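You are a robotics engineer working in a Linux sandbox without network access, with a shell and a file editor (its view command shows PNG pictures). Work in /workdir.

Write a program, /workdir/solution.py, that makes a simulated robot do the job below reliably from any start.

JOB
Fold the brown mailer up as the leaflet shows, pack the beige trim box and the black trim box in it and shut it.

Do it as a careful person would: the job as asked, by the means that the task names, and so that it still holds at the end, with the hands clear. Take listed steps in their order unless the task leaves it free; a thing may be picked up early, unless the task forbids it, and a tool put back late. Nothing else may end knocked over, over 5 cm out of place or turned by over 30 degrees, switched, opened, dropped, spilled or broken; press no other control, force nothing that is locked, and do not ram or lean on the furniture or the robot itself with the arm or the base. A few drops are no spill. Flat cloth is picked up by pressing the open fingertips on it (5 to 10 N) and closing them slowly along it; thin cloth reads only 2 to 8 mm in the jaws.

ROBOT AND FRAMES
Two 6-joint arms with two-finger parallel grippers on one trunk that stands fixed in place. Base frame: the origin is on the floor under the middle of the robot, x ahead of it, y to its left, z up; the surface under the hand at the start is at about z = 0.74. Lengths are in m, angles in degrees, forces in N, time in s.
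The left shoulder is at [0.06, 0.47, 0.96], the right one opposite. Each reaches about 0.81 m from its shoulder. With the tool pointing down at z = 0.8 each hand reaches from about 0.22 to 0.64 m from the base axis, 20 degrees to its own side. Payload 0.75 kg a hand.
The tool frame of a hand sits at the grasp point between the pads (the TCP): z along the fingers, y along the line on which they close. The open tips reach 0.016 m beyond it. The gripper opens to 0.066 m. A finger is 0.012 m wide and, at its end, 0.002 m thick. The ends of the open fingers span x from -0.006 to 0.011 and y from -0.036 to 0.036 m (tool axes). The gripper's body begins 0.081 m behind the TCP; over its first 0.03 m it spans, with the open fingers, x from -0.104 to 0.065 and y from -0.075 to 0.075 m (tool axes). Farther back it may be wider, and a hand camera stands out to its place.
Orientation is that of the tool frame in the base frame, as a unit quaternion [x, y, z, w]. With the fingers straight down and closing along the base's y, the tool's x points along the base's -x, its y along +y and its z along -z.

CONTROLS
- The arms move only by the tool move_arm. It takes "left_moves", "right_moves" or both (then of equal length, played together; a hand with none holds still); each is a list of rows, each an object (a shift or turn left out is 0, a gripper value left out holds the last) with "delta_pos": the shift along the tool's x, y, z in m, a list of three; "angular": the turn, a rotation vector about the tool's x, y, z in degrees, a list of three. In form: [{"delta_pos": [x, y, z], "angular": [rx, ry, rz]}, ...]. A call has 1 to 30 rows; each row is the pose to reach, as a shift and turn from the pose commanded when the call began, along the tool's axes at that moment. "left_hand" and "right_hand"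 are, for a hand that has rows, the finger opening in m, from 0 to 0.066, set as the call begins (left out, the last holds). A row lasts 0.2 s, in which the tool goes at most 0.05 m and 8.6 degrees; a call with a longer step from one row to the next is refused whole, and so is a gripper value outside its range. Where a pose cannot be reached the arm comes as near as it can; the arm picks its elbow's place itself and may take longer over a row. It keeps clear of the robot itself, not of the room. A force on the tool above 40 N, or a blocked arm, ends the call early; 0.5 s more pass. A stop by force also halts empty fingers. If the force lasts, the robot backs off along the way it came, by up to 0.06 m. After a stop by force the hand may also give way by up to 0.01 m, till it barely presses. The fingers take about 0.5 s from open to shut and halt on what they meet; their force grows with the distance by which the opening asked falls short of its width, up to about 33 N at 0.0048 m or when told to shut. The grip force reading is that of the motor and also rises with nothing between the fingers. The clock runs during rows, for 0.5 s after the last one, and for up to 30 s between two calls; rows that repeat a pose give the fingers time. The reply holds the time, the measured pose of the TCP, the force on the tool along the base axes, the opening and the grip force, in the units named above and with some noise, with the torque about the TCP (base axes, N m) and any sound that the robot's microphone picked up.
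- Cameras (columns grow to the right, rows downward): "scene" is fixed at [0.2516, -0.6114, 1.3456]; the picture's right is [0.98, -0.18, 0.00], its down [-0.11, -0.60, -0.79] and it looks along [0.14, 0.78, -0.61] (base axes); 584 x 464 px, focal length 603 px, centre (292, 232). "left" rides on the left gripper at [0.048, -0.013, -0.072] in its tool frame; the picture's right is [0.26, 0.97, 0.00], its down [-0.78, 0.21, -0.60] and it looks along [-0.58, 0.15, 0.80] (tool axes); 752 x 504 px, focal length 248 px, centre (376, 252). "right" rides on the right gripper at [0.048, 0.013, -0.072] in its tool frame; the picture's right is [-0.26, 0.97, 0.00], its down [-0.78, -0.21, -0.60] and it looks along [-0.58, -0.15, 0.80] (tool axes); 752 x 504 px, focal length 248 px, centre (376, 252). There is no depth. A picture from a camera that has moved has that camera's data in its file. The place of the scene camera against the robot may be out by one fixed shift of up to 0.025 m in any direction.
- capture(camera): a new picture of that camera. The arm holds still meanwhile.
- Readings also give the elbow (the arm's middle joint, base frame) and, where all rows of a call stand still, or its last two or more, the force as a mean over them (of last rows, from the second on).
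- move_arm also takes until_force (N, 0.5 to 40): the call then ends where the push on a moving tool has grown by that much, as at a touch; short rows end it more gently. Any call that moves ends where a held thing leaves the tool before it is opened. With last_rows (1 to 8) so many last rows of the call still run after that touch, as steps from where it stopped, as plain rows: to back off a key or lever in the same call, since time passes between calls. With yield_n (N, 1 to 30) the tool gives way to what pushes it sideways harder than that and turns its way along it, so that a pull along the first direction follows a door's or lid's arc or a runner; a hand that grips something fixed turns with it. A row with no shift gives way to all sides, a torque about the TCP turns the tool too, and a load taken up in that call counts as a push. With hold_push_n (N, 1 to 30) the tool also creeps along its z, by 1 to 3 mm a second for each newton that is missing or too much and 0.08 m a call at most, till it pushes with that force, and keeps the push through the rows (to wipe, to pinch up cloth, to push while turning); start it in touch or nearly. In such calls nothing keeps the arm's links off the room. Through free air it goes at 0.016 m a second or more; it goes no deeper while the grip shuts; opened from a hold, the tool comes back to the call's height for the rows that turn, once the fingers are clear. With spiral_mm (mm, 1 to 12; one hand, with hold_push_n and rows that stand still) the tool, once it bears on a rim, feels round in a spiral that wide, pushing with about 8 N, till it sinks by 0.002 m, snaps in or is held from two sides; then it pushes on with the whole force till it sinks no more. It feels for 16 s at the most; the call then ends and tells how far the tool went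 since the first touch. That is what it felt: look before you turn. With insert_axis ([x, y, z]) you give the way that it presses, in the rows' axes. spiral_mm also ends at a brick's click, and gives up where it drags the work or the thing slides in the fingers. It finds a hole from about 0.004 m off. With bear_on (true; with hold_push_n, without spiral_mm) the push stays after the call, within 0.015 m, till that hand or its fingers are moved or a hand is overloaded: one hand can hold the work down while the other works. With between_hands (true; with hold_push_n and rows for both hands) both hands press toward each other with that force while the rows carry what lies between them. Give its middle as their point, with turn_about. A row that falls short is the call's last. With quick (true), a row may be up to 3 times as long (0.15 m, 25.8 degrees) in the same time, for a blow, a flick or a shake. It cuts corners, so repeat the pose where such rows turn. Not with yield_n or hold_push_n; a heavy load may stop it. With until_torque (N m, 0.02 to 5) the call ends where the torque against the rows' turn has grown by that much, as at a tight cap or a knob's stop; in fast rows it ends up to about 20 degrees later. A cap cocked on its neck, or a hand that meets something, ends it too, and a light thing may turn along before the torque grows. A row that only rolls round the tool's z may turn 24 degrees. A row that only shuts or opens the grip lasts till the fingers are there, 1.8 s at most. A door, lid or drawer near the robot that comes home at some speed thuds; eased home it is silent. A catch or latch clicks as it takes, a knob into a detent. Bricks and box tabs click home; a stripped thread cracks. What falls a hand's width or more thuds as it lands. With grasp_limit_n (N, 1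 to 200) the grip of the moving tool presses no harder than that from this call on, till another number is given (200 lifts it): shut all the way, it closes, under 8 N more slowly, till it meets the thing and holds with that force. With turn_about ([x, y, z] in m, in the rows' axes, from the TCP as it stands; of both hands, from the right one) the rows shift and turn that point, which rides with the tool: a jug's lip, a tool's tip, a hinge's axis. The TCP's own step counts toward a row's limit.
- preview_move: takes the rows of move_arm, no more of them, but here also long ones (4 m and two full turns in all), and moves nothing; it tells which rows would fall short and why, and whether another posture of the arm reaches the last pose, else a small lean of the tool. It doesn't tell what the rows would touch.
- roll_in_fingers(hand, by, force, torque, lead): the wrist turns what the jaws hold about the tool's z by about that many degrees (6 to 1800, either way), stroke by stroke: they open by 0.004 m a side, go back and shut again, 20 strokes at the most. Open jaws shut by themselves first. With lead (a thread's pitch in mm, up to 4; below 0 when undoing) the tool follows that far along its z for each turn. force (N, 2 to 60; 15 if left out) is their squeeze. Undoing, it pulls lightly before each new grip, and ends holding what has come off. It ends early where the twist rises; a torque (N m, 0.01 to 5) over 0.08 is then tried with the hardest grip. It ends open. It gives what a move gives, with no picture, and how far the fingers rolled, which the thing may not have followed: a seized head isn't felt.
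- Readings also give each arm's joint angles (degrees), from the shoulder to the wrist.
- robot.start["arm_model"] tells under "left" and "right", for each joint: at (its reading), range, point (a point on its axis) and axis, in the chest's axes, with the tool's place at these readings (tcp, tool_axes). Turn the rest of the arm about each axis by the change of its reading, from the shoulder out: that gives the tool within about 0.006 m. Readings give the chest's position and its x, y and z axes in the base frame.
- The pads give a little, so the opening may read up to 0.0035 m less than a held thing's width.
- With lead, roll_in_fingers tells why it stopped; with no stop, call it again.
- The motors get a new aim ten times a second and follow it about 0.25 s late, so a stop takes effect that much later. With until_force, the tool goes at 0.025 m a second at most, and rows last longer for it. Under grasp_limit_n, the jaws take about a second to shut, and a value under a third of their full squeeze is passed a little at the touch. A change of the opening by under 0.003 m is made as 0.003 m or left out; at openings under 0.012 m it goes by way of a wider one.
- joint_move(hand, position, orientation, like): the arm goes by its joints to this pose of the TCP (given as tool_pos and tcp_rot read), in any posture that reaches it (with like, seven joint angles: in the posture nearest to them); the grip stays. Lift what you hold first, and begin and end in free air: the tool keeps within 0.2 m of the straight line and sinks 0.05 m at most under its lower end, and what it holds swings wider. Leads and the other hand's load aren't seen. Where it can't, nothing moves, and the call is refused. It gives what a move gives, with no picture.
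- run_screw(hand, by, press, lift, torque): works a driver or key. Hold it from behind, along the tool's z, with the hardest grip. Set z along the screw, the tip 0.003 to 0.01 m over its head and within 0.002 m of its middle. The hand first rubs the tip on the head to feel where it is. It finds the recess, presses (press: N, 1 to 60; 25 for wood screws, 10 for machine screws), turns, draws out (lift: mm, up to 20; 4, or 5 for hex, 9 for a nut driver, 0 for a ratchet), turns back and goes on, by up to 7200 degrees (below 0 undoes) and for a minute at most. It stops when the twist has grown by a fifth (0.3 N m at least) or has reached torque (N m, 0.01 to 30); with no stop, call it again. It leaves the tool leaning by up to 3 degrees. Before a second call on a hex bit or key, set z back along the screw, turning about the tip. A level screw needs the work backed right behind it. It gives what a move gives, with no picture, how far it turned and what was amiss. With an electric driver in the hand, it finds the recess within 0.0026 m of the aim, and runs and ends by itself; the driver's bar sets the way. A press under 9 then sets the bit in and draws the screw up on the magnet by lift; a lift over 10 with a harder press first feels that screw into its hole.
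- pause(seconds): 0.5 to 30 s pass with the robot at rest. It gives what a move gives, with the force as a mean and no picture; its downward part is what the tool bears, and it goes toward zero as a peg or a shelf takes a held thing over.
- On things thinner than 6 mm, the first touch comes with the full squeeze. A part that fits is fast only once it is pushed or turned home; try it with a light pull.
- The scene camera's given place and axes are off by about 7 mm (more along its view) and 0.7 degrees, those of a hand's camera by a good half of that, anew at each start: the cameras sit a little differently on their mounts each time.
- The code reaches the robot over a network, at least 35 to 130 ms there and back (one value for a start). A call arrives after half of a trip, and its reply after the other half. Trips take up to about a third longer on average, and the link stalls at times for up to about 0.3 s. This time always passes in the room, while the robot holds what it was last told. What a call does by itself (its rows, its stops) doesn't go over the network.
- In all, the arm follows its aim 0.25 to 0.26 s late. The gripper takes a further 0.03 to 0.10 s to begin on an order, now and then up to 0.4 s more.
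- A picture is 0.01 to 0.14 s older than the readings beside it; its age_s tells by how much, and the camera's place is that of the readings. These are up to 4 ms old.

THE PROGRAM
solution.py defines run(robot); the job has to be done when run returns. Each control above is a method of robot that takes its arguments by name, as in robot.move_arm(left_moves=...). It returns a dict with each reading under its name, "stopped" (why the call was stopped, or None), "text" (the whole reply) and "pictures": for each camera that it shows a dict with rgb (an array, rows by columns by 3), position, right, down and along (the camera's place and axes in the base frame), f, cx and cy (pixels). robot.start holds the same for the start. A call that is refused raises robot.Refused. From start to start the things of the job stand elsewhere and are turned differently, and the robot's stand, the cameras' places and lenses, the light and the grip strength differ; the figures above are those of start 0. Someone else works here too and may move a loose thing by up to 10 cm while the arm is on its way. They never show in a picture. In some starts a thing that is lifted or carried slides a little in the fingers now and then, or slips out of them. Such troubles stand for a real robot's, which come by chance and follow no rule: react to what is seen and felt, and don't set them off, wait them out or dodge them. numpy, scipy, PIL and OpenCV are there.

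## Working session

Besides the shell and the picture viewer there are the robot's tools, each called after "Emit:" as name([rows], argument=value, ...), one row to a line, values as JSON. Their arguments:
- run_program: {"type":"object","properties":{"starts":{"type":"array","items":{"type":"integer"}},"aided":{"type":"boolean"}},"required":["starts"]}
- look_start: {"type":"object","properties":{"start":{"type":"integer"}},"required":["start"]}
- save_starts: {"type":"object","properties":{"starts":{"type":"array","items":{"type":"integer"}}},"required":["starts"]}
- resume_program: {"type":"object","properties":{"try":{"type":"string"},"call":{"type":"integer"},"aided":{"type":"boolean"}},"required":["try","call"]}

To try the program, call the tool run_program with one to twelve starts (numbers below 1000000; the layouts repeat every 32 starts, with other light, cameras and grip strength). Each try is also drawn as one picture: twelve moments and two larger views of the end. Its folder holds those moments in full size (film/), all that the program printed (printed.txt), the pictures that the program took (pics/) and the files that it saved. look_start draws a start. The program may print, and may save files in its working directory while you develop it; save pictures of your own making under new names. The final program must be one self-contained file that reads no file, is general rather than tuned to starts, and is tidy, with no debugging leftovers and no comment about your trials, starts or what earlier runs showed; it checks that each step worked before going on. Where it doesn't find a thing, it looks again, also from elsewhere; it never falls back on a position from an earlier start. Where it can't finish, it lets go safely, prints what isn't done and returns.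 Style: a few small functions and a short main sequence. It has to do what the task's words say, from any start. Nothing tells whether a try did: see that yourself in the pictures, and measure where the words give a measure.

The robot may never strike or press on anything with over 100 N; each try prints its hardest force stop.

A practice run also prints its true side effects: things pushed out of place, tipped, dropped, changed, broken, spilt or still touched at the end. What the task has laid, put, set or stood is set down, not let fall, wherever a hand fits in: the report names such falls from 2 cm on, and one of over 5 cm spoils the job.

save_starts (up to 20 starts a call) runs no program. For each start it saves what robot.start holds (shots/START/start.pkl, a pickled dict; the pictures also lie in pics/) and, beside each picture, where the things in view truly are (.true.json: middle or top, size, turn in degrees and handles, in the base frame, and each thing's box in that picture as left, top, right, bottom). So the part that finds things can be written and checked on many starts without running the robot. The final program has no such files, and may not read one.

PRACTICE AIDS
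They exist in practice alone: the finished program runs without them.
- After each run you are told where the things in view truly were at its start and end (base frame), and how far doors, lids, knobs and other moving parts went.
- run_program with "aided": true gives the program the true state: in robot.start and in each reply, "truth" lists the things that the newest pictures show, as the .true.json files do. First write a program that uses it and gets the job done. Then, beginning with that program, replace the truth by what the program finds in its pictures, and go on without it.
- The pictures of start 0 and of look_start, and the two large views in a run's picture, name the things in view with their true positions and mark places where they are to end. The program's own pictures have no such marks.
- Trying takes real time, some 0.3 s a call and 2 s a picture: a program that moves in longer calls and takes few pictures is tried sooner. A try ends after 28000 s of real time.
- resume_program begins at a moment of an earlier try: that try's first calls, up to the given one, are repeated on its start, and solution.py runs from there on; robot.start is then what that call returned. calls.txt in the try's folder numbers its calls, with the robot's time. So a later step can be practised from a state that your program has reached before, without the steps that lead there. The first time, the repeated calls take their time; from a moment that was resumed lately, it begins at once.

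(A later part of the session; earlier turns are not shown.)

Emit:
run_program(starts=[544,546,547,548,551,564,567,571,561,562,574,570])

```text
start 544: the program ran to its end; ended at 1582 s after 786 calls; force stops 0; side effects: none; picture: runs/137_start544/film.png
truly, at the start (base frame, m): brown mailer middle [0.292, 0.108, 0.741], turned -54.0 degrees; trim box middle [0.363, -0.187, 0.75], turned 141.0 degrees; brown mailer inside top [0.296, 0.111, 0.743], turned -54.0 degrees; trim box middle [0.513, -0.157, 0.75], turned -22.0 degrees; brown mailer back wall middle [0.361, 0.159, 0.741], turned to -0.0 degrees (shut 90.0, open 0.0); brown mailer left back ear middle [0.296, 0.246, 0.741], turned to 0.0 degrees (shut 90.0, open 0.0); brown mailer right back ear middle [0.425, 0.07, 0.741], turned to 0.0 degrees (shut 90.0, open 0.0); brown mailer left outer wall middle [0.221, 0.205, 0.741], turned to -0.0 degrees (shut 90.0, open 0.0); brown mailer lid middle [0.429, 0.209, 0.741], turned to -0.0 degrees (shut 90.0, open 0.0); brown mailer front wall middle [0.224, 0.058, 0.741], turned to 0.0 degrees (shut 90.0, open 0.0); brown mailer right outer wall middle [0.363, 0.012, 0.741], turned to -0.0 degrees (shut 90.0, open 0.0); brown mailer left wall top middle [0.201, 0.233, 0.741], turned to 0.0 degrees (shut 90.0, open 0.0); brown mailer left lid wing middle [0.37, 0.289, 0.741], turned to 0.0 degrees (shut 90.0, open 0.0); brown mailer right wall top middle [0.384, -0.017, 0.741], turned to 0.0 degrees (shut 90.0, open 0.0); brown mailer right lid wing middle [0.488, 0.128, 0.741], turned to 0.0 degrees (shut 90.0, open 0.0); brown mailer left front ear middle [0.16, 0.146, 0.741], turned to -0.0 degrees (shut 90.0, open 0.0)
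truly, at the end (base frame, m): brown mailer right wall top middle [0.376, -0.05, 0.804], turned to 90.9 degrees (shut 90.0, open 0.0); brown mailer left wall top middle [0.375, 0.121, 0.804], turned to 91.1 degrees (shut 90.0, open 0.0); brown mailer right outer wall middle [0.376, -0.053, 0.773], turned to 89.6 degrees (shut 90.0, open 0.0); brown mailer left outer wall middle [0.375, 0.124, 0.773], turned to 89.6 degrees (shut 90.0, open 0.0); brown mailer right lid wing middle [0.377, -0.04, 0.779], turned to 94.0 degrees (shut 90.0, open 0.0); brown mailer left lid wing middle [0.377, 0.111, 0.779], turned to 92.2 degrees (shut 90.0, open 0.0); brown mailer right inner wall middle [0.376, -0.046, 0.773], turned to 88.5 degrees (shut 90.0, open 0.0); brown mailer left inner wall middle [0.375, 0.117, 0.773], turned to 88.3 degrees (shut 90.0, open 0.0); brown mailer lid middle [0.376, 0.035, 0.802], turned to 91.3 degrees (shut 90.0, open 0.0); brown mailer front wall middle [0.321, 0.035, 0.773], turned to 89.2 degrees (shut 90.0, open 0.0); brown mailer back wall middle [0.429, 0.036, 0.773], turned to 91.1 degrees (shut 90.0, open 0.0); leather swatch middle [0.301, 0.54, 0.758], turned -90.0 degrees; leather swatch middle [0.223, 0.54, 0.758], turned -90.0 degrees; swatch rest middle [0.34, 0.54, 0.748], turned -90.0 degrees; medium strap bundle middle [0.59, -0.48, 0.978], turned 2.0 degrees
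truly, parts that move: brown mailer back wall turns from 90 (shut) to 0 (open) degrees: -0 at the start, -0 to 153.3 on the way, 91.1 at the end; brown mailer left back ear turns from 90 (shut) to 0 (open) degrees: 0 at the start, -47.1 to 166.1 on the way, 89.5 at the end; brown mailer right back ear turns from 90 (shut) to 0 (open) degrees: 0 at the start, -47.2 to 165.5 on the way, 89.5 at the end; brown mailer left outer wall turns from 90 (shut) to 0 (open) degrees: -0 at the start, -0.1 to 90.6 on the way, 89.6 at the end; brown mailer lid turns from 90 (shut) to 0 (open) degrees: -0 at the start, -8 to 91.3 on the way, 91.3 at the end; brown mailer front wall turns from 90 (shut) to 0 (open) degrees: 0 at the start, 0 to 139 on the way, 89.2 at the end; brown mailer right outer wall turns from 90 (shut) to 0 (open) degrees: -0 at the start, -0.1 to 91 on the way, 89.6 at the end; brown mailer left wall top turns from 90 (shut) to 0 (open) degrees: 0 at the start, -0.1 to 99.1 on the way, 91.1 at the end
The mailer is shut.

start 546: the program ran to its end; ended at 1584 s after 780 calls; force stops 0; side effects: none; picture: runs/137_start546/film.png
truly, at the start (base frame, m): brown mailer middle [0.251, 0.039, 0.741], turned -76.0 degrees; trim box middle [0.553, -0.153, 0.75], turned 59.0 degrees; brown mailer inside top [0.255, 0.04, 0.743], turned -76.0 degrees; trim box middle [0.429, -0.139, 0.75], turned -111.0 degrees; medium strap bundle middle [0.59, -0.48, 0.978], turned 2.0 degrees; brown mailer right inner wall middle [0.298, -0.144, 0.741], turned to 0.0 degrees (shut 90.0, open 0.0); brown mailer left back ear middle [0.306, 0.166, 0.741], turned to 0.0 degrees (shut 90.0, open 0.0); brown mailer right wall top middle [0.289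, -0.111, 0.741], turned to 0.0 degrees (shut 90.0, open 0.0); brown mailer back wall middle [0.334, 0.061, 0.741], turned to -0.0 degrees (shut 90.0, open 0.0); brown mailer left lid wing middle [0.391, 0.178, 0.741], turned to 0.0 degrees (shut 90.0, open 0.0); brown mailer lid middle [0.415, 0.081, 0.741], turned to -0.0 degrees (shut 90.0, open 0.0); brown mailer left outer wall middle [0.221, 0.156, 0.741], turned to -0.0 degrees (shut 90.0, open 0.0); brown mailer right outer wall middle [0.281, -0.077, 0.741], turned to -0.0 degrees (shut 90.0, open 0.0); brown mailer right back ear middle [0.359, -0.045, 0.741], turned to 0.0 degrees (shut 90.0, open 0.0); brown mailer left wall top middle [0.213, 0.189, 0.741], turned to 0.0 degrees (shut 90.0, open 0.0); brown mailer left inner wall middle [0.204, 0.223, 0.741], turned to 0.0 degrees (shut 90.0, open 0.0)
truly, at the end (base frame, m): brown mailer right wall top middle [0.376, -0.043, 0.805], turned to 88.9 degrees (shut 90.0, open 0.0); brown mailer left wall top middle [0.38, 0.127, 0.805], turned to 89.9 degrees (shut 90.0, open 0.0); brown mailer right outer wall middle [0.376, -0.047, 0.773], turned to 89.6 degrees (shut 90.0, open 0.0); brown mailer left outer wall middle [0.38, 0.13, 0.773], turned to 89.6 degrees (shut 90.0, open 0.0); brown mailer right lid wing middle [0.378, -0.033, 0.779], turned to 94.5 degrees (shut 90.0, open 0.0); brown mailer right inner wall middle [0.376, -0.039, 0.774], turned to 90.5 degrees (shut 90.0, open 0.0); brown mailer left lid wing middle [0.381, 0.117, 0.779], turned to 94.7 degrees (shut 90.0, open 0.0); brown mailer left inner wall middle [0.38, 0.123, 0.774], turned to 89.4 degrees (shut 90.0, open 0.0); brown mailer lid middle [0.378, 0.042, 0.802], turned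 to 91.3 degrees (shut 90.0, open 0.0); brown mailer front wall middle [0.324, 0.043, 0.773], turned to 89.3 degrees (shut 90.0, open 0.0); brown mailer back wall middle [0.431, 0.041, 0.773], turned to 91.1 degrees (shut 90.0, open 0.0); leather swatch middle [0.301, 0.54, 0.758], turned -90.0 degrees; leather swatch middle [0.223, 0.54, 0.758], turned -90.0 degrees; swatch rest middle [0.34, 0.54, 0.748], turned -90.0 degrees; medium strap bundle middle [0.59, -0.48, 0.978], turned 2.0 degrees
truly, parts that move: brown mailer right inner wall turns from 90 (shut) to 0 (open) degrees: 0 at the start, 0 to 108.2 on the way, 90.5 at the end; brown mailer left back ear turns from 90 (shut) to 0 (open) degrees: 0 at the start, -24.2 to 163.7 on the way, 89.5 at the end; brown mailer right wall top turns from 90 (shut) to 0 (open) degrees: 0 at the start, -0.1 to 89.4 on the way, 88.9 at the end; brown mailer back wall turns from 90 (shut) to 0 (open) degrees: -0 at the start, -0 to 146.4 on the way, 91.1 at the end; brown mailer left lid wing turns from 90 (shut) to 0 (open) degrees: 0 at the start, -0.2 to 163.7 on the way, 94.7 at the end; brown mailer lid turns from 90 (shut) to 0 (open) degrees: -0 at the start, -9.1 to 91.3 on the way, 91.3 at the end; brown mailer left outer wall turns from 90 (shut) to 0 (open) degrees: -0 at the start, -0.1 to 90.6 on the way, 89.6 at the end; brown mailer right outer wall turns from 90 (shut) to 0 (open) degrees: -0 at the start, -0.1 to 91.1 on the way, 89.6 at the end
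set_aside: the box had to be drawn nearer first
The mailer is shut.

start 547: the program ran to its end; ended at 1608 s after 772 calls; force stops 0; side effects: none; picture: runs/137_start547/film.png
truly, at the start (base frame, m): brown mailer middle [0.311, 0.169, 0.741], turned -79.0 degrees; trim box middle [0.324, -0.138, 0.75], turned 88.0 degrees; brown mailer inside top [0.315, 0.17, 0.743], turned -79.0 degrees; trim box middle [0.571, -0.009, 0.75], turned 165.0 degrees; brown mailer left lid wing middle [0.459, 0.3, 0.741], turned to 0.0 degrees (shut 90.0, open 0.0); brown mailer left back ear middle [0.373, 0.292, 0.741], turned to 0.0 degrees (shut 90.0, open 0.0); medium strap bundle middle [0.64, -0.54, 0.978], turned -2.0 degrees; brown mailer lid middle [0.477, 0.201, 0.741], turned to -0.0 degrees (shut 90.0, open 0.0); brown mailer left wall top middle [0.282, 0.322, 0.741], turned to 0.0 degrees (shut 90.0, open 0.0); brown mailer left inner wall middle [0.276, 0.355, 0.741], turned to 0.0 degrees (shut 90.0, open 0.0); brown mailer tuck flap middle [0.556, 0.216, 0.741], turned to -0.0 degrees (shut 90.0, open 0.0); brown mailer left outer wall middle [0.289, 0.287, 0.741], turned to -0.0 degrees (shut 90.0, open 0.0); brown mailer back wall middle [0.395, 0.185, 0.741], turned to -0.0 degrees (shut 90.0, open 0.0); leather swatch middle [0.429, 0.59, 0.758], turned -90.0 degrees; leather swatch middle [0.507, 0.59, 0.758], turned -90.0 degrees; swatch rest middle [0.39, 0.59, 0.748], turned -90.0 degrees
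truly, at the end (base frame, m): brown mailer left wall top middle [0.369, 0.175, 0.804], turned to 90.4 degrees (shut 90.0, open 0.0); brown mailer right wall top middle [0.362, 0.004, 0.804], turned to 90.8 degrees (shut 90.0, open 0.0); brown mailer left outer wall middle [0.37, 0.178, 0.773], turned to 89.6 degrees (shut 90.0, open 0.0); brown mailer right outer wall middle [0.362, 0.001, 0.773], turned to 89.6 degrees (shut 90.0, open 0.0); brown mailer left lid wing middle [0.37, 0.166, 0.779], turned to 92.1 degrees (shut 90.0, open 0.0); brown mailer left inner wall middle [0.369, 0.171, 0.773], turned to 88.9 degrees (shut 90.0, open 0.0); brown mailer right lid wing middle [0.364, 0.015, 0.779], turned to 95.2 degrees (shut 90.0, open 0.0); brown mailer right inner wall middle [0.363, 0.008, 0.773], turned to 88.5 degrees (shut 90.0, open 0.0); brown mailer lid middle [0.366, 0.09, 0.802], turned to 91.3 degrees (shut 90.0, open 0.0); brown mailer front wall middle [0.312, 0.092, 0.773], turned to 89.3 degrees (shut 90.0, open 0.0); brown mailer back wall middle [0.419, 0.087, 0.773], turned to 91.1 degrees (shut 90.0, open 0.0); leather swatch middle [0.273, 0.59, 0.758], turned -90.0 degrees; leather swatch middle [0.351, 0.59, 0.758], turned -90.0 degrees; swatch rest middle [0.39, 0.59, 0.748], turned -90.0 degrees; leather swatch middle [0.429, 0.59, 0.758], turned -90.0 degrees; leather swatch middle [0.507, 0.59, 0.758], turned -90.0 degrees
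truly, parts that move: brown mailer left lid wing turns from 90 (shut) to 0 (open) degrees: 0 at the start, 0 to 162.5 on the way, 92.1 at the end; brown mailer left back ear turns from 90 (shut) to 0 (open) degrees: 0 at the start, -23.4 to 165.8 on the way, 89.5 at the end; brown mailer lid turns from 90 (shut) to 0 (open) degrees: -0 at the start, -8.7 to 91.3 on the way, 91.3 at the end; brown mailer left wall top turns from 90 (shut) to 0 (open) degrees: 0 at the start, 0 to 99.1 on the way, 90.4 at the end; brown mailer left inner wall turns from 90 (shut) to 0 (open) degrees: 0 at the start, 0 to 109.6 on the way, 88.9 at the end; brown mailer tuck flap turns from 90 (shut) to 0 (open) degrees: -0 at the start, -1.3 to 113.8 on the way, 88.3 at the end; brown mailer left outer wall turns from 90 (shut) to 0 (open) degrees: -0 at the start, -0.1 to 90.6 on the way, 89.6 at the end; brown mailer back wall turns from 90 (shut) to 0 (open) degrees: -0 at the start, -0 to 146.1 on the way, 91.1 at the end
set_aside: the box had to be drawn nearer first
The mailer is shut.

start 548: the program ran to its end; ended at 1566 s after 765 calls; force stops 0; side effects: none; picture: runs/137_start548/film.png
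truly, at the start (base frame, m): brown mailer middle [0.288, 0.056, 0.741], turned -59.0 degrees; trim box middle [0.534, -0.176, 0.75], turned 15.0 degrees; brown mailer inside top [0.292, 0.058, 0.743], turned -59.0 degrees; trim box middle [0.293, -0.234, 0.75], turned 121.0 degrees; brown mailer back wall middle [0.362, 0.099, 0.741], turned to -0.0 degrees (shut 90.0, open 0.0); brown mailer right back ear middle [0.416, 0.005, 0.741], turned to 0.0 degrees (shut 90.0, open 0.0); brown mailer lid middle [0.434, 0.142, 0.741], turned to -0.0 degrees (shut 90.0, open 0.0); brown mailer left back ear middle [0.305, 0.192, 0.741], turned to 0.0 degrees (shut 90.0, open 0.0); brown mailer right outer wall middle [0.349, -0.048, 0.741], turned to -0.0 degrees (shut 90.0, open 0.0); brown mailer left outer wall middle [0.227, 0.159, 0.741], turned to -0.0 degrees (shut 90.0, open 0.0); brown mailer front wall middle [0.215, 0.012, 0.741], turned to 0.0 degrees (shut 90.0, open 0.0); brown mailer right lid wing middle [0.485, 0.056, 0.741], turned to 0.0 degrees (shut 90.0, open 0.0); brown mailer right wall top middle [0.367, -0.078, 0.741], turned to 0.0 degrees (shut 90.0, open 0.0); brown mailer left lid wing middle [0.383, 0.228, 0.741], turned to 0.0 degrees (shut 90.0, open 0.0); brown mailer right front ear middle [0.271, -0.081, 0.741], turned to -0.0 degrees (shut 90.0, open 0.0); brown mailer left wall top middle [0.209, 0.189, 0.741], turned to 0.0 degrees (shut 90.0, open 0.0)
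truly, at the end (base frame, m): brown mailer right wall top middle [0.376, -0.05, 0.804], turned to 94.8 degrees (shut 90.0, open 0.0); brown mailer left wall top middle [0.378, 0.121, 0.804], turned to 91.2 degrees (shut 90.0, open 0.0); brown mailer right outer wall middle [0.376, -0.053, 0.773], turned to 89.6 degrees (shut 90.0, open 0.0); brown mailer right lid wing middle [0.377, -0.039, 0.779], turned to 95.5 degrees (shut 90.0, open 0.0); brown mailer right inner wall middle [0.376, -0.046, 0.773], turned to 85.3 degrees (shut 90.0, open 0.0); brown mailer left outer wall middle [0.378, 0.124, 0.773], turned to 89.6 degrees (shut 90.0, open 0.0); brown mailer left lid wing middle [0.379, 0.11, 0.779], turned to 95.3 degrees (shut 90.0, open 0.0); brown mailer left inner wall middle [0.378, 0.117, 0.773], turned to 88.2 degrees (shut 90.0, open 0.0); brown mailer lid middle [0.377, 0.035, 0.802], turned to 91.3 degrees (shut 90.0, open 0.0); brown mailer front wall middle [0.322, 0.036, 0.773], turned to 89.2 degrees (shut 90.0, open 0.0); brown mailer back wall middle [0.43, 0.035, 0.773], turned to 91.1 degrees (shut 90.0, open 0.0); leather swatch middle [0.301, 0.54, 0.758], turned -90.0 degrees; leather swatch middle [0.223, 0.54, 0.758], turned -90.0 degrees; swatch rest middle [0.34, 0.54, 0.748], turned -90.0 degrees; medium strap bundle middle [0.59, -0.48, 0.978], turned 2.0 degrees
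truly, parts that move: brown mailer back wall turns from 90 (shut) to 0 (open) degrees: -0 at the start, -0 to 149.4 on the way, 91.1 at the end; brown mailer right back ear turns from 90 (shut) to 0 (open) degrees: 0 at the start, -32.1 to 165.4 on the way, 89.5 at the end; brown mailer lid turns from 90 (shut) to 0 (open) degrees: -0 at the start, -8.1 to 91.3 on the way, 91.3 at the end; brown mailer left back ear turns from 90 (shut) to 0 (open) degrees: 0 at the start, -32.6 to 169.6 on the way, 89.5 at the end; brown mailer right outer wall turns from 90 (shut) to 0 (open) degrees: -0 at the start, -0.1 to 91 on the way, 89.6 at the end; brown mailer left outer wall turns from 90 (shut) to 0 (open) degrees: -0 at the start, -9 to 90.7 on the way, 89.6 at the end; brown mailer front wall turns from 90 (shut) to 0 (open) degrees: 0 at the start, 0 to 141.5 on the way, 89.2 at the end; brown mailer right lid wing turns from 90 (shut) to 0 (open) degrees: 0 at the start, 0 to 165.9 on the way, 95.5 at the end
The mailer is shut.

start 551: the program ran to its end; ended at 1517 s after 760 calls; force stops 0; side effects: none; picture: runs/137_start551/film.png
truly, at the start (base frame, m): brown mailer middle [0.318, 0.105, 0.741], turned -125.0 degrees; trim box middle [0.284, -0.199, 0.75], turned -11.0 degrees; brown mailer inside top [0.321, 0.103, 0.743], turned -125.0 degrees; trim box middle [0.384, -0.236, 0.75], turned 145.0 degrees; brown mailer front wall middle [0.249, 0.154, 0.741], turned to 0.0 degrees (shut 90.0, open 0.0); medium strap bundle middle [0.59, -0.48, 0.978], turned 2.0 degrees; brown mailer left outer wall middle [0.388, 0.203, 0.741], turned to -0.0 degrees (shut 90.0, open 0.0); brown mailer back wall middle [0.388, 0.055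, 0.741], turned to -0.0 degrees (shut 90.0, open 0.0); brown mailer left front ear middle [0.313, 0.242, 0.741], turned to -0.0 degrees (shut 90.0, open 0.0); brown mailer left back ear middle [0.45, 0.145, 0.741], turned to 0.0 degrees (shut 90.0, open 0.0); brown mailer left wall top middle [0.408, 0.231, 0.741], turned to 0.0 degrees (shut 90.0, open 0.0); brown mailer right outer wall middle [0.248, 0.007, 0.741], turned to -0.0 degrees (shut 90.0, open 0.0); brown mailer right front ear middle [0.186, 0.065, 0.741], turned to -0.0 degrees (shut 90.0, open 0.0); brown mailer right back ear middle [0.323, -0.032, 0.741], turned to 0.0 degrees (shut 90.0, open 0.0); brown mailer left inner wall middle [0.428, 0.259, 0.741], turned to 0.0 degrees (shut 90.0, open 0.0); brown mailer right wall top middle [0.228, -0.021, 0.741], turned to 0.0 degrees (shut 90.0, open 0.0)
truly, at the end (base frame, m): brown mailer right wall top middle [0.371, -0.041, 0.805], turned to 90.2 degrees (shut 90.0, open 0.0); brown mailer left wall top middle [0.375, 0.129, 0.804], turned to 90.8 degrees (shut 90.0, open 0.0); brown mailer right outer wall middle [0.371, -0.045, 0.773], turned to 89.6 degrees (shut 90.0, open 0.0); brown mailer left outer wall middle [0.375, 0.132, 0.773], turned to 89.6 degrees (shut 90.0, open 0.0); brown mailer right lid wing middle [0.372, -0.031, 0.779], turned to 94.8 degrees (shut 90.0, open 0.0); brown mailer right inner wall middle [0.371, -0.037, 0.774], turned to 89.1 degrees (shut 90.0, open 0.0); brown mailer left lid wing middle [0.376, 0.119, 0.779], turned to 95.3 degrees (shut 90.0, open 0.0); brown mailer left inner wall middle [0.375, 0.125, 0.773], turned to 88.6 degrees (shut 90.0, open 0.0); brown mailer lid middle [0.373, 0.044, 0.802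], turned to 91.4 degrees (shut 90.0, open 0.0); brown mailer front wall middle [0.319, 0.045, 0.773], turned to 89.3 degrees (shut 90.0, open 0.0); brown mailer back wall middle [0.426, 0.043, 0.773], turned to 91.1 degrees (shut 90.0, open 0.0); leather swatch middle [0.301, 0.54, 0.758], turned -90.0 degrees; leather swatch middle [0.223, 0.54, 0.758], turned -90.0 degrees; leather swatch middle [0.379, 0.54, 0.758], turned -90.0 degrees; swatch rest middle [0.34, 0.54, 0.748], turned -90.0 degrees; medium strap bundle middle [0.59, -0.48, 0.978], turned 2.0 degrees
truly, parts that move: brown mailer front wall turns from 90 (shut) to 0 (open) degrees: 0 at the start, 0 to 140.6 on the way, 89.3 at the end; brown mailer left outer wall turns from 90 (shut) to 0 (open) degrees: -0 at the start, -0.1 to 90.7 on the way, 89.6 at the end; brown mailer back wall turns from 90 (shut) to 0 (open) degrees: -0 at the start, -0 to 146.3 on the way, 91.1 at the end; brown mailer left front ear turns from 90 (shut) to 0 (open) degrees: -0 at the start, -13.8 to 164.6 on the way, 89.5 at the end; brown mailer left back ear turns from 90 (shut) to 0 (open) degrees: 0 at the start, -23.8 to 170.2 on the way, 89.5 at the end; brown mailer left wall top turns from 90 (shut) to 0 (open) degrees: 0 at the start, 0 to 98 on the way, 90.8 at the end; brown mailer right outer wall turns from 90 (shut) to 0 (open) degrees: -0 at the start, -0.1 to 90.9 on the way, 89.6 at the end; brown mailer right front ear turns from 90 (shut) to 0 (open) degrees: -0 at the start, -11.7 to 164.4 on the way, 89.5 at the end
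set_aside: the box is not in the jaws
The mailer is shut.

start 564: the program ran to its end; ended at 1509 s after 741 calls; force stops 0; side effects: none; picture: runs/137_start564/film.png
truly, at the start (base frame, m): brown mailer middle [0.275, 0.054, 0.741], turned -91.0 degrees; trim box middle [0.49, -0.169, 0.75], turned -122.0 degrees; brown mailer inside top [0.279, 0.054, 0.743], turned -91.0 degrees; trim box middle [0.482, -0.305, 0.75], turned 89.0 degrees; medium strap bundle middle [0.59, -0.53, 0.978], turned 2.0 degrees; brown mailer back wall middle [0.361, 0.052, 0.741], turned to -0.0 degrees (shut 90.0, open 0.0); brown mailer front wall middle [0.19, 0.057, 0.741], turned to 0.0 degrees (shut 90.0, open 0.0); brown mailer left outer wall middle [0.278, 0.174, 0.741], turned to -0.0 degrees (shut 90.0, open 0.0); brown mailer left back ear middle [0.362, 0.161, 0.741], turned to 0.0 degrees (shut 90.0, open 0.0); brown mailer left front ear middle [0.194, 0.165, 0.741], turned to -0.0 degrees (shut 90.0, open 0.0); brown mailer right outer wall middle [0.272, -0.066, 0.741], turned to -0.0 degrees (shut 90.0, open 0.0); brown mailer left wall top middle [0.279, 0.209, 0.741], turned to 0.0 degrees (shut 90.0, open 0.0); brown mailer right back ear middle [0.357, -0.056, 0.741], turned to 0.0 degrees (shut 90.0, open 0.0); brown mailer right inner wall middle [0.27, -0.135, 0.741], turned to 0.0 degrees (shut 90.0, open 0.0); brown mailer right front ear middle [0.188, -0.052, 0.741], turned to -0.0 degrees (shut 90.0, open 0.0); brown mailer lid middle [0.445, 0.05, 0.741], turned to -0.0 degrees (shut 90.0, open 0.0)
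truly, at the end (base frame, m): brown mailer right wall top middle [0.382, -0.053, 0.804], turned to 93.7 degrees (shut 90.0, open 0.0); brown mailer left wall top middle [0.384, 0.118, 0.804], turned to 90.5 degrees (shut 90.0, open 0.0); brown mailer right outer wall middle [0.382, -0.056, 0.773], turned to 89.6 degrees (shut 90.0, open 0.0); brown mailer right lid wing middle [0.383, -0.043, 0.779], turned to 94.1 degrees (shut 90.0, open 0.0); brown mailer right inner wall middle [0.382, -0.049, 0.773], turned to 85.6 degrees (shut 90.0, open 0.0); brown mailer left outer wall middle [0.384, 0.121, 0.773], turned to 89.6 degrees (shut 90.0, open 0.0); brown mailer left lid wing middle [0.385, 0.107, 0.779], turned to 95.5 degrees (shut 90.0, open 0.0); brown mailer left inner wall middle [0.384, 0.114, 0.773], turned to 88.9 degrees (shut 90.0, open 0.0); brown mailer lid middle [0.383, 0.032, 0.802], turned to 91.3 degrees (shut 90.0, open 0.0); brown mailer front wall middle [0.329, 0.033, 0.773], turned to 89.3 degrees (shut 90.0, open 0.0); brown mailer back wall middle [0.436, 0.032, 0.773], turned to 91.1 degrees (shut 90.0, open 0.0); leather swatch middle [0.301, 0.49, 0.758], turned -90.0 degrees; leather swatch middle [0.379, 0.49, 0.758], turned -90.0 degrees; swatch rest middle [0.34, 0.49, 0.748], turned -90.0 degrees; leather swatch middle [0.223, 0.49, 0.758], turned -90.0 degrees; leather swatch middle [0.457, 0.49, 0.758], turned -90.0 degrees
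truly, parts that move: brown mailer back wall turns from 90 (shut) to 0 (open) degrees: -0 at the start, -0 to 145.6 on the way, 91.1 at the end; brown mailer front wall turns from 90 (shut) to 0 (open) degrees: 0 at the start, 0 to 140.8 on the way, 89.3 at the end; brown mailer left outer wall turns from 90 (shut) to 0 (open) degrees: -0 at the start, -0 to 90.6 on the way, 89.6 at the end; brown mailer left back ear turns from 90 (shut) to 0 (open) degrees: 0 at the start, -22.1 to 166.6 on the way, 89.5 at the end; brown mailer left front ear turns from 90 (shut) to 0 (open) degrees: -0 at the start, -14.3 to 165.9 on the way, 89.5 at the end; brown mailer right outer wall turns from 90 (shut) to 0 (open) degrees: -0 at the start, -0.1 to 91.1 on the way, 89.6 at the end; brown mailer left wall top turns from 90 (shut) to 0 (open) degrees: 0 at the start, -0.2 to 98.1 on the way, 90.5 at the end; brown mailer right back ear turns from 90 (shut) to 0 (open) degrees: 0 at the start, -21.1 to 164.2 on the way, 89.5 at the end
set_aside: the box is not in the jaws
The mailer is shut.

start 567: the program ran to its end; ended at 1493 s after 748 calls; force stops 0; side effects: none; picture: runs/137_start567/film.png
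truly, at the start (base frame, m): brown mailer middle [0.341, 0.137, 0.741], turned -81.0 degrees; trim box middle [0.403, -0.116, 0.75], turned -160.0 degrees; brown mailer inside top [0.345, 0.138, 0.743], turned -81.0 degrees; trim box middle [0.586, -0.19, 0.75], turned 122.0 degrees; brown mailer front wall middle [0.256, 0.124, 0.741], turned to -0.0 degrees (shut 90.0, open 0.0); brown mailer right front ear middle [0.274, 0.017, 0.741], turned to -0.0 degrees (shut 90.0, open 0.0); brown mailer right inner wall middle [0.37, -0.049, 0.741], turned to 0.0 degrees (shut 90.0, open 0.0); brown mailer left front ear middle [0.241, 0.232, 0.741], turned to -0.0 degrees (shut 90.0, open 0.0); brown mailer right outer wall middle [0.359, 0.019, 0.741], turned to -0.0 degrees (shut 90.0, open 0.0); brown mailer right wall top middle [0.365, -0.016, 0.741], turned to 0.0 degrees (shut 90.0, open 0.0); brown mailer left outer wall middle [0.322, 0.256, 0.741], turned to -0.0 degrees (shut 90.0, open 0.0); brown mailer back wall middle [0.425, 0.151, 0.741], turned to -0.0 degrees (shut 90.0, open 0.0); brown mailer left wall top middle [0.317, 0.29, 0.741], turned to 0.0 degrees (shut 90.0, open 0.0); brown mailer right back ear middle [0.441, 0.043, 0.741], turned to 0.0 degrees (shut 90.0, open 0.0); brown mailer left back ear middle [0.407, 0.258, 0.741], turned to 0.0 degrees (shut 90.0, open 0.0); brown mailer left inner wall middle [0.311, 0.324, 0.741], turned to 0.0 degrees (shut 90.0, open 0.0)
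truly, at the end (base frame, m): brown mailer right wall top middle [0.373, -0.049, 0.804], turned to 93.1 degrees (shut 90.0, open 0.0); brown mailer left wall top middle [0.377, 0.122, 0.804], turned to 91.4 degrees (shut 90.0, open 0.0); brown mailer right outer wall middle [0.373, -0.052, 0.773], turned to 89.6 degrees (shut 90.0, open 0.0); brown mailer left outer wall middle [0.377, 0.125, 0.773], turned to 89.6 degrees (shut 90.0, open 0.0); brown mailer right lid wing middle [0.374, -0.038, 0.779], turned to 95.8 degrees (shut 90.0, open 0.0); brown mailer right inner wall middle [0.373, -0.045, 0.773], turned to 86.3 degrees (shut 90.0, open 0.0); brown mailer left lid wing middle [0.378, 0.112, 0.779], turned to 93.4 degrees (shut 90.0, open 0.0); brown mailer left inner wall middle [0.377, 0.118, 0.773], turned to 87.9 degrees (shut 90.0, open 0.0); brown mailer lid middle [0.375, 0.037, 0.802], turned to 91.3 degrees (shut 90.0, open 0.0); brown mailer front wall middle [0.321, 0.038, 0.773], turned to 89.2 degrees (shut 90.0, open 0.0); brown mailer back wall middle [0.428, 0.035, 0.773], turned to 91.1 degrees (shut 90.0, open 0.0); leather swatch middle [0.323, 0.54, 0.758], turned -90.0 degrees; swatch rest middle [0.44, 0.54, 0.748], turned -90.0 degrees; leather swatch middle [0.479, 0.54, 0.758], turned -90.0 degrees
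truly, parts that move: brown mailer front wall turns from 90 (shut) to 0 (open) degrees: -0 at the start, -0 to 140.3 on the way, 89.2 at the end; brown mailer right front ear turns from 90 (shut) to 0 (open) degrees: -0 at the start, -11.2 to 164.4 on the way, 89.5 at the end; brown mailer right inner wall turns from 90 (shut) to 0 (open) degrees: 0 at the start, 0 to 106.4 on the way, 86.3 at the end; brown mailer left front ear turns from 90 (shut) to 0 (open) degrees: -0 at the start, -13.3 to 164.4 on the way, 89.5 at the end; brown mailer right outer wall turns from 90 (shut) to 0 (open) degrees: -0 at the start, -0.1 to 91 on the way, 89.6 at the end; brown mailer right wall top turns from 90 (shut) to 0 (open) degrees: 0 at the start, -0.1 to 94.1 on the way, 93.1 at the end; brown mailer left outer wall turns from 90 (shut) to 0 (open) degrees: -0 at the start, -0.1 to 90.7 on the way, 89.6 at the end; brown mailer back wall turns from 90 (shut) to 0 (open) degrees: -0 at the start, -0 to 147.3 on the way, 91.1 at the end
The mailer is shut.

start 571: the program ran to its end; ended at 1567 s after 769 calls; force stops 0; side effects: none; picture: runs/137_start571/film.png
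truly, at the start (base frame, m): brown mailer middle [0.31, 0.184, 0.741], turned -79.0 degrees; trim box middle [0.27, -0.117, 0.75], turned -12.0 degrees; brown mailer inside top [0.313, 0.185, 0.743], turned -79.0 degrees; trim box middle [0.479, -0.106, 0.75], turned -52.0 degrees; brown mailer left back ear middle [0.372, 0.307, 0.741], turned to 0.0 degrees (shut 90.0, open 0.0); brown mailer left lid wing middle [0.458, 0.314, 0.741], turned to 0.0 degrees (shut 90.0, open 0.0); brown mailer back wall middle [0.394, 0.2, 0.741], turned to -0.0 degrees (shut 90.0, open 0.0); brown mailer lid middle [0.476, 0.215, 0.741], turned to -0.0 degrees (shut 90.0, open 0.0); brown mailer left outer wall middle [0.288, 0.302, 0.741], turned to -0.0 degrees (shut 90.0, open 0.0); brown mailer right inner wall middle [0.344, -0.002, 0.741], turned to 0.0 degrees (shut 90.0, open 0.0); brown mailer left wall top middle [0.281, 0.337, 0.741], turned to 0.0 degrees (shut 90.0, open 0.0); brown mailer right wall top middle [0.338, 0.032, 0.741], turned to 0.0 degrees (shut 90.0, open 0.0); brown mailer left inner wall middle [0.275, 0.37, 0.741], turned to 0.0 degrees (shut 90.0, open 0.0); brown mailer tuck flap middle [0.555, 0.23, 0.741], turned to -0.0 degrees (shut 90.0, open 0.0); brown mailer right outer wall middle [0.332, 0.066, 0.741], turned to -0.0 degrees (shut 90.0, open 0.0); brown mailer right front ear middle [0.247, 0.062, 0.741], turned to -0.0 degrees (shut 90.0, open 0.0)
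truly, at the end (base frame, m): brown mailer right wall top middle [0.363, 0.006, 0.804], turned to 92.1 degrees (shut 90.0, open 0.0); brown mailer left wall top middle [0.372, 0.177, 0.804], turned to 90.6 degrees (shut 90.0, open 0.0); brown mailer right outer wall middle [0.363, 0.003, 0.773], turned to 89.6 degrees (shut 90.0, open 0.0); brown mailer left outer wall middle [0.372, 0.18, 0.773], turned to 89.6 degrees (shut 90.0, open 0.0); brown mailer right lid wing middle [0.365, 0.017, 0.779], turned to 94.8 degrees (shut 90.0, open 0.0); brown mailer right inner wall middle [0.363, 0.01, 0.773], turned to 87.2 degrees (shut 90.0, open 0.0); brown mailer left lid wing middle [0.373, 0.166, 0.779], turned to 97.2 degrees (shut 90.0, open 0.0); brown mailer left inner wall middle [0.372, 0.173, 0.773], turned to 88.8 degrees (shut 90.0, open 0.0); brown mailer lid middle [0.368, 0.092, 0.802], turned to 91.3 degrees (shut 90.0, open 0.0); brown mailer front wall middle [0.313, 0.095, 0.773], turned to 89.3 degrees (shut 90.0, open 0.0); brown mailer back wall middle [0.421, 0.089, 0.773], turned to 91.1 degrees (shut 90.0, open 0.0); leather swatch middle [0.301, 0.59, 0.758], turned -90.0 degrees; leather swatch middle [0.223, 0.59, 0.758], turned -90.0 degrees; leather swatch middle [0.379, 0.59, 0.758], turned -90.0 degrees; swatch rest middle [0.34, 0.59, 0.748], turned -90.0 degrees; leather swatch middle [0.457, 0.59, 0.758], turned -90.0 degrees
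truly, parts that move: brown mailer left back ear turns from 90 (shut) to 0 (open) degrees: 0 at the start, -27.3 to 170.8 on the way, 89.5 at the end; brown mailer left lid wing turns from 90 (shut) to 0 (open) degrees: 0 at the start, 0 to 167.5 on the way, 97.2 at the end; brown mailer back wall turns from 90 (shut) to 0 (open) degrees: -0 at the start, -0 to 147.5 on the way, 91.1 at the end; brown mailer lid turns from 90 (shut) to 0 (open) degrees: -0 at the start, -8.5 to 91.3 on the way, 91.3 at the end; brown mailer left outer wall turns from 90 (shut) to 0 (open) degrees: -0 at the start, -0 to 90.7 on the way, 89.6 at the end; brown mailer right inner wall turns from 90 (shut) to 0 (open) degrees: 0 at the start, 0 to 109.9 on the way, 87.2 at the end; brown mailer left wall top turns from 90 (shut) to 0 (open) degrees: 0 at the start, 0 to 98.9 on the way, 90.6 at the end; brown mailer right wall top turns from 90 (shut) to 0 (open) degrees: 0 at the start, -0.1 to 97.8 on the way, 92.1 at the end
The mailer is shut.

start 561: the program ran to its end; ended at 1612 s after 767 calls; force stops 0; side effects: none; picture: runs/137_start561/film.png
truly, at the start (base frame, m): brown mailer middle [0.256, 0.09, 0.741], turned -75.0 degrees; trim box middle [0.272, -0.228, 0.75], turned 147.0 degrees; brown mailer inside top [0.26, 0.091, 0.743], turned -75.0 degrees; trim box middle [0.516, -0.139, 0.75], turned -110.0 degrees; brown mailer left lid wing middle [0.395, 0.23, 0.741], turned to 0.0 degrees (shut 90.0, open 0.0); brown mailer lid middle [0.42, 0.133, 0.741], turned to -0.0 degrees (shut 90.0, open 0.0); brown mailer back wall middle [0.339, 0.112, 0.741], turned to -0.0 degrees (shut 90.0, open 0.0); brown mailer left back ear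 middle [0.31, 0.216, 0.741], turned to 0.0 degrees (shut 90.0, open 0.0); brown mailer tuck flap middle [0.498, 0.153, 0.741], turned to -0.0 degrees (shut 90.0, open 0.0); brown mailer left outer wall middle [0.226, 0.206, 0.741], turned to -0.0 degrees (shut 90.0, open 0.0); brown mailer right lid wing middle [0.446, 0.036, 0.741], turned to 0.0 degrees (shut 90.0, open 0.0); brown mailer right inner wall middle [0.304, -0.093, 0.741], turned to 0.0 degrees (shut 90.0, open 0.0); brown mailer right back ear middle [0.365, 0.006, 0.741], turned to 0.0 degrees (shut 90.0, open 0.0); brown mailer left wall top middle [0.217, 0.24, 0.741], turned to 0.0 degrees (shut 90.0, open 0.0); brown mailer left inner wall middle [0.209, 0.273, 0.741], turned to 0.0 degrees (shut 90.0, open 0.0); brown mailer right wall top middle [0.295, -0.06, 0.741], turned to 0.0 degrees (shut 90.0, open 0.0)
truly, at the end (base frame, m): brown mailer right wall top middle [0.376, -0.051, 0.805], turned to 87.9 degrees (shut 90.0, open 0.0); brown mailer left wall top middle [0.378, 0.119, 0.805], turned to 90.0 degrees (shut 90.0, open 0.0); brown mailer right outer wall middle [0.376, -0.055, 0.773], turned to 89.6 degrees (shut 90.0, open 0.0); brown mailer left outer wall middle [0.378, 0.122, 0.773], turned to 89.6 degrees (shut 90.0, open 0.0); brown mailer right lid wing middle [0.377, -0.041, 0.779], turned to 95.0 degrees (shut 90.0, open 0.0); brown mailer right inner wall middle [0.376, -0.048, 0.774], turned to 91.4 degrees (shut 90.0, open 0.0); brown mailer left lid wing middle [0.379, 0.11, 0.779], turned to 92.0 degrees (shut 90.0, open 0.0); brown mailer left inner wall middle [0.378, 0.115, 0.774], turned to 89.3 degrees (shut 90.0, open 0.0); brown mailer lid middle [0.377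, 0.034, 0.802], turned to 91.3 degrees (shut 90.0, open 0.0); brown mailer front wall middle [0.323, 0.034, 0.773], turned to 89.2 degrees (shut 90.0, open 0.0); leather swatch middle [0.301, 0.49, 0.758], turned -90.0 degrees; brown mailer back wall middle [0.43, 0.033, 0.773], turned to 91.1 degrees (shut 90.0, open 0.0); leather swatch middle [0.379, 0.49, 0.758], turned -90.0 degrees; leather swatch middle [0.223, 0.49, 0.758], turned -90.0 degrees; swatch rest middle [0.34, 0.49, 0.748], turned -90.0 degrees; leather swatch middle [0.457, 0.49, 0.758], turned -90.0 degrees
truly, parts that move: brown mailer left lid wing turns from 90 (shut) to 0 (open) degrees: 0 at the start, 0 to 158.3 on the way, 92 at the end; brown mailer lid turns from 90 (shut) to 0 (open) degrees: -0 at the start, -8.5 to 91.3 on the way, 91.3 at the end; brown mailer back wall turns from 90 (shut) to 0 (open) degrees: -0 at the start, -0 to 150 on the way, 91.1 at the end; brown mailer left back ear turns from 90 (shut) to 0 (open) degrees: 0 at the start, -34.8 to 163.8 on the way, 89.5 at the end; brown mailer tuck flap turns from 90 (shut) to 0 (open) degrees: -0 at the start, -1.1 to 112.7 on the way, 88.3 at the end; brown mailer left outer wall turns from 90 (shut) to 0 (open) degrees: -0 at the start, -0.1 to 90.6 on the way, 89.6 at the end; brown mailer right lid wing turns from 90 (shut) to 0 (open) degrees: 0 at the start, 0 to 163.3 on the way, 95 at the end; brown mailer right inner wall turns from 90 (shut) to 0 (open) degrees: 0 at the start, 0 to 109.4 on the way, 91.4 at the end
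pack_box: a finger came down on the box
The mailer is shut.

start 562: the program ran to its end; ended at 1442 s after 712 calls; force stops 0; side effects: none; picture: runs/137_start562/film.png
truly, at the start (base frame, m): brown mailer middle [0.35, 0.003, 0.741], turned -99.0 degrees; trim box middle [0.355, -0.294, 0.75], turned -82.0 degrees; brown mailer inside top [0.354, 0.003, 0.743], turned -99.0 degrees; trim box middle [0.471, -0.305, 0.75], turned 148.0 degrees; brown mailer right inner wall middle [0.32, -0.183, 0.741], turned to 0.0 degrees (shut 90.0, open 0.0); brown mailer front wall middle [0.265, 0.017, 0.741], turned to 0.0 degrees (shut 90.0, open 0.0); brown mailer right wall top middle [0.326, -0.15, 0.741], turned to 0.0 degrees (shut 90.0, open 0.0); brown mailer left front ear middle [0.283, 0.124, 0.741], turned to -0.0 degrees (shut 90.0, open 0.0); brown mailer right outer wall middle [0.331, -0.115, 0.741], turned to -0.0 degrees (shut 90.0, open 0.0); brown mailer right back ear middle [0.416, -0.117, 0.741], turned to 0.0 degrees (shut 90.0, open 0.0); brown mailer left outer wall middle [0.368, 0.122, 0.741], turned to -0.0 degrees (shut 90.0, open 0.0); brown mailer right front ear middle [0.25, -0.091, 0.741], turned to -0.0 degrees (shut 90.0, open 0.0); brown mailer left wall top middle [0.373, 0.156, 0.741], turned to 0.0 degrees (shut 90.0, open 0.0); brown mailer back wall middle [0.434, -0.01, 0.741], turned to -0.0 degrees (shut 90.0, open 0.0); brown mailer right lid wing middle [0.502, -0.122, 0.741], turned to 0.0 degrees (shut 90.0, open 0.0); brown mailer left back ear middle [0.449, 0.098, 0.741], turned to 0.0 degrees (shut 90.0, open 0.0)
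truly, at the end (base frame, m): brown mailer right wall top middle [0.379, -0.043, 0.805], turned to 89.8 degrees (shut 90.0, open 0.0); brown mailer left wall top middle [0.377, 0.127, 0.805], turned to 90.4 degrees (shut 90.0, open 0.0); brown mailer right outer wall middle [0.379, -0.047, 0.773], turned to 89.6 degrees (shut 90.0, open 0.0); brown mailer left outer wall middle [0.377, 0.13, 0.773], turned to 89.6 degrees (shut 90.0, open 0.0); brown mailer right lid wing middle [0.38, -0.033, 0.779], turned to 94.1 degrees (shut 90.0, open 0.0); brown mailer right inner wall middle [0.379, -0.04, 0.774], turned to 89.5 degrees (shut 90.0, open 0.0); brown mailer left lid wing middle [0.378, 0.118, 0.779], turned to 92.4 degrees (shut 90.0, open 0.0); brown mailer left inner wall middle [0.377, 0.123, 0.773], turned to 89.0 degrees (shut 90.0, open 0.0); leather swatch middle [0.323, 0.44, 0.758], turned -90.0 degrees; brown mailer lid middle [0.378, 0.042, 0.802], turned to 91.3 degrees (shut 90.0, open 0.0); brown mailer front wall middle [0.324, 0.041, 0.773], turned to 89.2 degrees (shut 90.0, open 0.0); brown mailer tuck flap middle [0.327, 0.041, 0.772], turned to 88.3 degrees (shut 90.0, open 0.0); brown mailer back wall middle [0.432, 0.042, 0.773], turned to 91.1 degrees (shut 90.0, open 0.0); swatch rest middle [0.44, 0.44, 0.748], turned -90.0 degrees; leather swatch middle [0.479, 0.44, 0.758], turned -90.0 degrees; leather swatch middle [0.557, 0.44, 0.758], turned -90.0 degrees
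truly, parts that move: brown mailer right inner wall turns from 90 (shut) to 0 (open) degrees: 0 at the start, 0 to 109.1 on the way, 89.5 at the end; brown mailer front wall turns from 90 (shut) to 0 (open) degrees: 0 at the start, 0 to 138.3 on the way, 89.2 at the end; brown mailer right wall top turns from 90 (shut) to 0 (open) degrees: 0 at the start, -0.1 to 98.6 on the way, 89.8 at the end; brown mailer left front ear turns from 90 (shut) to 0 (open) degrees: -0 at the start, -8 to 165.7 on the way, 89.5 at the end; brown mailer right outer wall turns from 90 (shut) to 0 (open) degrees: -0 at the start, -0.1 to 90.6 on the way, 89.6 at the end; brown mailer right back ear turns from 90 (shut) to 0 (open) degrees: 0 at the start, -38 to 160.2 on the way, 89.5 at the end; brown mailer left outer wall turns from 90 (shut) to 0 (open) degrees: -0 at the start, -0 to 90.6 on the way, 89.6 at the end; brown mailer right front ear turns from 90 (shut) to 0 (open) degrees: -0 at the start, -7.1 to 165.1 on the way, 89.5 at the end
The mailer is shut.

start 574: the program ran to its end; ended at 1523 s after 741 calls; force stops 0; side effects: none; picture: runs/137_start574/film.png
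truly, at the start (base frame, m): brown mailer middle [0.321, -0.024, 0.741], turned -93.0 degrees; trim box middle [0.307, -0.342, 0.75], turned -115.0 degrees; brown mailer inside top [0.325, -0.024, 0.743], turned -93.0 degrees; trim box middle [0.462, -0.269, 0.75], turned -169.0 degrees; brown mailer front wall middle [0.236, -0.02, 0.741], turned to 0.0 degrees (shut 90.0, open 0.0); brown mailer left front ear middle [0.242, 0.089, 0.741], turned to -0.0 degrees (shut 90.0, open 0.0); brown mailer left outer wall middle [0.327, 0.096, 0.741], turned to -0.0 degrees (shut 90.0, open 0.0); brown mailer right front ear middle [0.233, -0.128, 0.741], turned to -0.0 degrees (shut 90.0, open 0.0); brown mailer back wall middle [0.407, -0.027, 0.741], turned to -0.0 degrees (shut 90.0, open 0.0); brown mailer right outer wall middle [0.316, -0.143, 0.741], turned to -0.0 degrees (shut 90.0, open 0.0); brown mailer left wall top middle [0.328, 0.131, 0.741], turned to 0.0 degrees (shut 90.0, open 0.0); brown mailer left back ear middle [0.41, 0.081, 0.741], turned to 0.0 degrees (shut 90.0, open 0.0); brown mailer right wall top middle [0.315, -0.178, 0.741], turned to 0.0 degrees (shut 90.0, open 0.0); brown mailer right back ear middle [0.401, -0.136, 0.741], turned to 0.0 degrees (shut 90.0, open 0.0); brown mailer left inner wall middle [0.33, 0.165, 0.741], turned to 0.0 degrees (shut 90.0, open 0.0); brown mailer right inner wall middle [0.313, -0.213, 0.741], turned to 0.0 degrees (shut 90.0, open 0.0)
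truly, at the end (base frame, m): brown mailer right wall top middle [0.374, -0.041, 0.805], turned to 90.3 degrees (shut 90.0, open 0.0); brown mailer left wall top middle [0.376, 0.129, 0.805], turned to 90.3 degrees (shut 90.0, open 0.0); brown mailer right outer wall middle [0.374, -0.045, 0.773], turned to 89.6 degrees (shut 90.0, open 0.0); brown mailer right lid wing middle [0.375, -0.031, 0.779], turned to 95.5 degrees (shut 90.0, open 0.0); brown mailer right inner wall middle [0.374, -0.037, 0.774], turned to 89.0 degrees (shut 90.0, open 0.0); brown mailer left outer wall middle [0.376, 0.132, 0.773], turned to 89.6 degrees (shut 90.0, open 0.0); brown mailer left lid wing middle [0.377, 0.119, 0.779], turned to 95.5 degrees (shut 90.0, open 0.0); brown mailer left inner wall middle [0.376, 0.125, 0.774], turned to 89.1 degrees (shut 90.0, open 0.0); brown mailer lid middle [0.375, 0.044, 0.802], turned to 91.3 degrees (shut 90.0, open 0.0); leather swatch middle [0.273, 0.44, 0.758], turned -90.0 degrees; leather swatch middle [0.351, 0.44, 0.758], turned -90.0 degrees; brown mailer front wall middle [0.321, 0.045, 0.773], turned to 89.2 degrees (shut 90.0, open 0.0); swatch rest middle [0.39, 0.44, 0.748], turned -90.0 degrees; leather swatch middle [0.429, 0.44, 0.758], turned -90.0 degrees; brown mailer back wall middle [0.428, 0.043, 0.773], turned to 91.1 degrees (shut 90.0, open 0.0); leather swatch middle [0.507, 0.44, 0.758], turned -90.0 degrees
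truly, parts that move: brown mailer front wall turns from 90 (shut) to 0 (open) degrees: 0 at the start, 0 to 139.9 on the way, 89.2 at the end; brown mailer left front ear turns from 90 (shut) to 0 (open) degrees: -0 at the start, -12.3 to 166 on the way, 89.5 at the end; brown mailer left outer wall turns from 90 (shut) to 0 (open) degrees: -0 at the start, -0.1 to 90.6 on the way, 89.6 at the end; brown mailer right front ear turns from 90 (shut) to 0 (open) degrees: -0 at the start, -10.3 to 164.8 on the way, 89.5 at the end; brown mailer back wall turns from 90 (shut) to 0 (open) degrees: -0 at the start, -0 to 146.9 on the way, 91.1 at the end; brown mailer right outer wall turns from 90 (shut) to 0 (open) degrees: -0 at the start, -0.1 to 91 on the way, 89.6 at the end; brown mailer left wall top turns from 90 (shut) to 0 (open) degrees: 0 at the start, -0.3 to 99.1 on the way, 90.3 at the end; brown mailer left back ear turns from 90 (shut) to 0 (open) degrees: 0 at the start, -25.5 to 165.8 on the way, 89.5 at the end
pack_box: the box is not in the jaws
The mailer is shut.

start 570: the program ran to its end; ended at 1648 s after 795 calls; force stops 0; side effects: none; picture: runs/137_start570/film.png
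truly, at the start (base frame, m): brown mailer middle [0.293, 0.254, 0.741], turned -103.0 degrees; trim box middle [0.306, -0.128, 0.75], turned -74.0 degrees; brown mailer inside top [0.297, 0.253, 0.743], turned -103.0 degrees; trim box middle [0.419, -0.083, 0.75], turned -80.0 degrees; brown mailer right inner wall middle [0.25, 0.07, 0.741], turned to 0.0 degrees (shut 90.0, open 0.0); brown mailer right back ear middle [0.35, 0.129, 0.741], turned to 0.0 degrees (shut 90.0, open 0.0); brown mailer right wall top middle [0.257, 0.103, 0.741], turned to 0.0 degrees (shut 90.0, open 0.0); brown mailer right lid wing middle [0.435, 0.117, 0.741], turned to 0.0 degrees (shut 90.0, open 0.0); brown mailer right outer wall middle [0.266, 0.137, 0.741], turned to -0.0 degrees (shut 90.0, open 0.0); brown mailer left back ear middle [0.4, 0.34, 0.741], turned to 0.0 degrees (shut 90.0, open 0.0); brown mailer left lid wing middle [0.481, 0.312, 0.741], turned to 0.0 degrees (shut 90.0, open 0.0); brown mailer left outer wall middle [0.321, 0.371, 0.741], turned to -0.0 degrees (shut 90.0, open 0.0); brown mailer back wall middle [0.377, 0.234, 0.741], turned to -0.0 degrees (shut 90.0, open 0.0); brown mailer left wall top middle [0.329, 0.405, 0.741], turned to 0.0 degrees (shut 90.0, open 0.0); brown mailer left inner wall middle [0.337, 0.438, 0.741], turned to 0.0 degrees (shut 90.0, open 0.0); brown mailer lid middle [0.458, 0.215, 0.741], turned to -0.0 degrees (shut 90.0, open 0.0)
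truly, at the end (base frame, m): brown mailer right wall top middle [0.352, 0.054, 0.805], turned to 90.4 degrees (shut 90.0, open 0.0); brown mailer left wall top middle [0.37, 0.223, 0.804], turned to 90.8 degrees (shut 90.0, open 0.0); brown mailer right outer wall middle [0.352, 0.05, 0.773], turned to 89.6 degrees (shut 90.0, open 0.0); brown mailer left outer wall middle [0.37, 0.227, 0.773], turned to 89.6 degrees (shut 90.0, open 0.0); brown mailer right lid wing middle [0.354, 0.063, 0.779], turned to 93.7 degrees (shut 90.0, open 0.0); brown mailer right inner wall middle [0.353, 0.058, 0.773], turned to 89.0 degrees (shut 90.0, open 0.0); brown mailer left lid wing middle [0.37, 0.213, 0.779], turned to 95.4 degrees (shut 90.0, open 0.0); brown mailer left inner wall middle [0.369, 0.219, 0.773], turned to 88.6 degrees (shut 90.0, open 0.0); brown mailer lid middle [0.361, 0.138, 0.802], turned to 91.3 degrees (shut 90.0, open 0.0); brown mailer front wall middle [0.307, 0.144, 0.773], turned to 89.3 degrees (shut 90.0, open 0.0); brown mailer tuck flap middle [0.31, 0.144, 0.772], turned to 88.3 degrees (shut 90.0, open 0.0); brown mailer back wall middle [0.414, 0.133, 0.773], turned to 91.1 degrees (shut 90.0, open 0.0); leather swatch middle [0.301, 0.64, 0.758], turned -90.0 degrees; leather swatch middle [0.223, 0.64, 0.758], turned -90.0 degrees; leather swatch middle [0.379, 0.64, 0.758], turned -90.0 degrees; swatch rest middle [0.34, 0.64, 0.748], turned -90.0 degrees
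truly, parts that move: brown mailer right inner wall turns from 90 (shut) to 0 (open) degrees: 0 at the start, 0 to 111 on the way, 89 at the end; brown mailer right back ear turns from 90 (shut) to 0 (open) degrees: 0 at the start, -27.3 to 159 on the way, 89.5 at the end; brown mailer right wall top turns from 90 (shut) to 0 (open) degrees: 0 at the start, -0.2 to 98.2 on the way, 90.4 at the end; brown mailer right lid wing turns from 90 (shut) to 0 (open) degrees: 0 at the start, 0 to 160.1 on the way, 93.7 at the end; brown mailer right outer wall turns from 90 (shut) to 0 (open) degrees: -0 at the start, -0.1 to 90.7 on the way, 89.6 at the end; brown mailer left back ear turns from 90 (shut) to 0 (open) degrees: 0 at the start, -27.8 to 166.1 on the way, 89.5 at the end; brown mailer left lid wing turns from 90 (shut) to 0 (open) degrees: 0 at the start, 0 to 164.2 on the way, 95.4 at the end; brown mailer left outer wall turns from 90 (shut) to 0 (open) degrees: -0 at the start, -0.1 to 90.6 on the way, 89.6 at the end
The mailer is shut.
```

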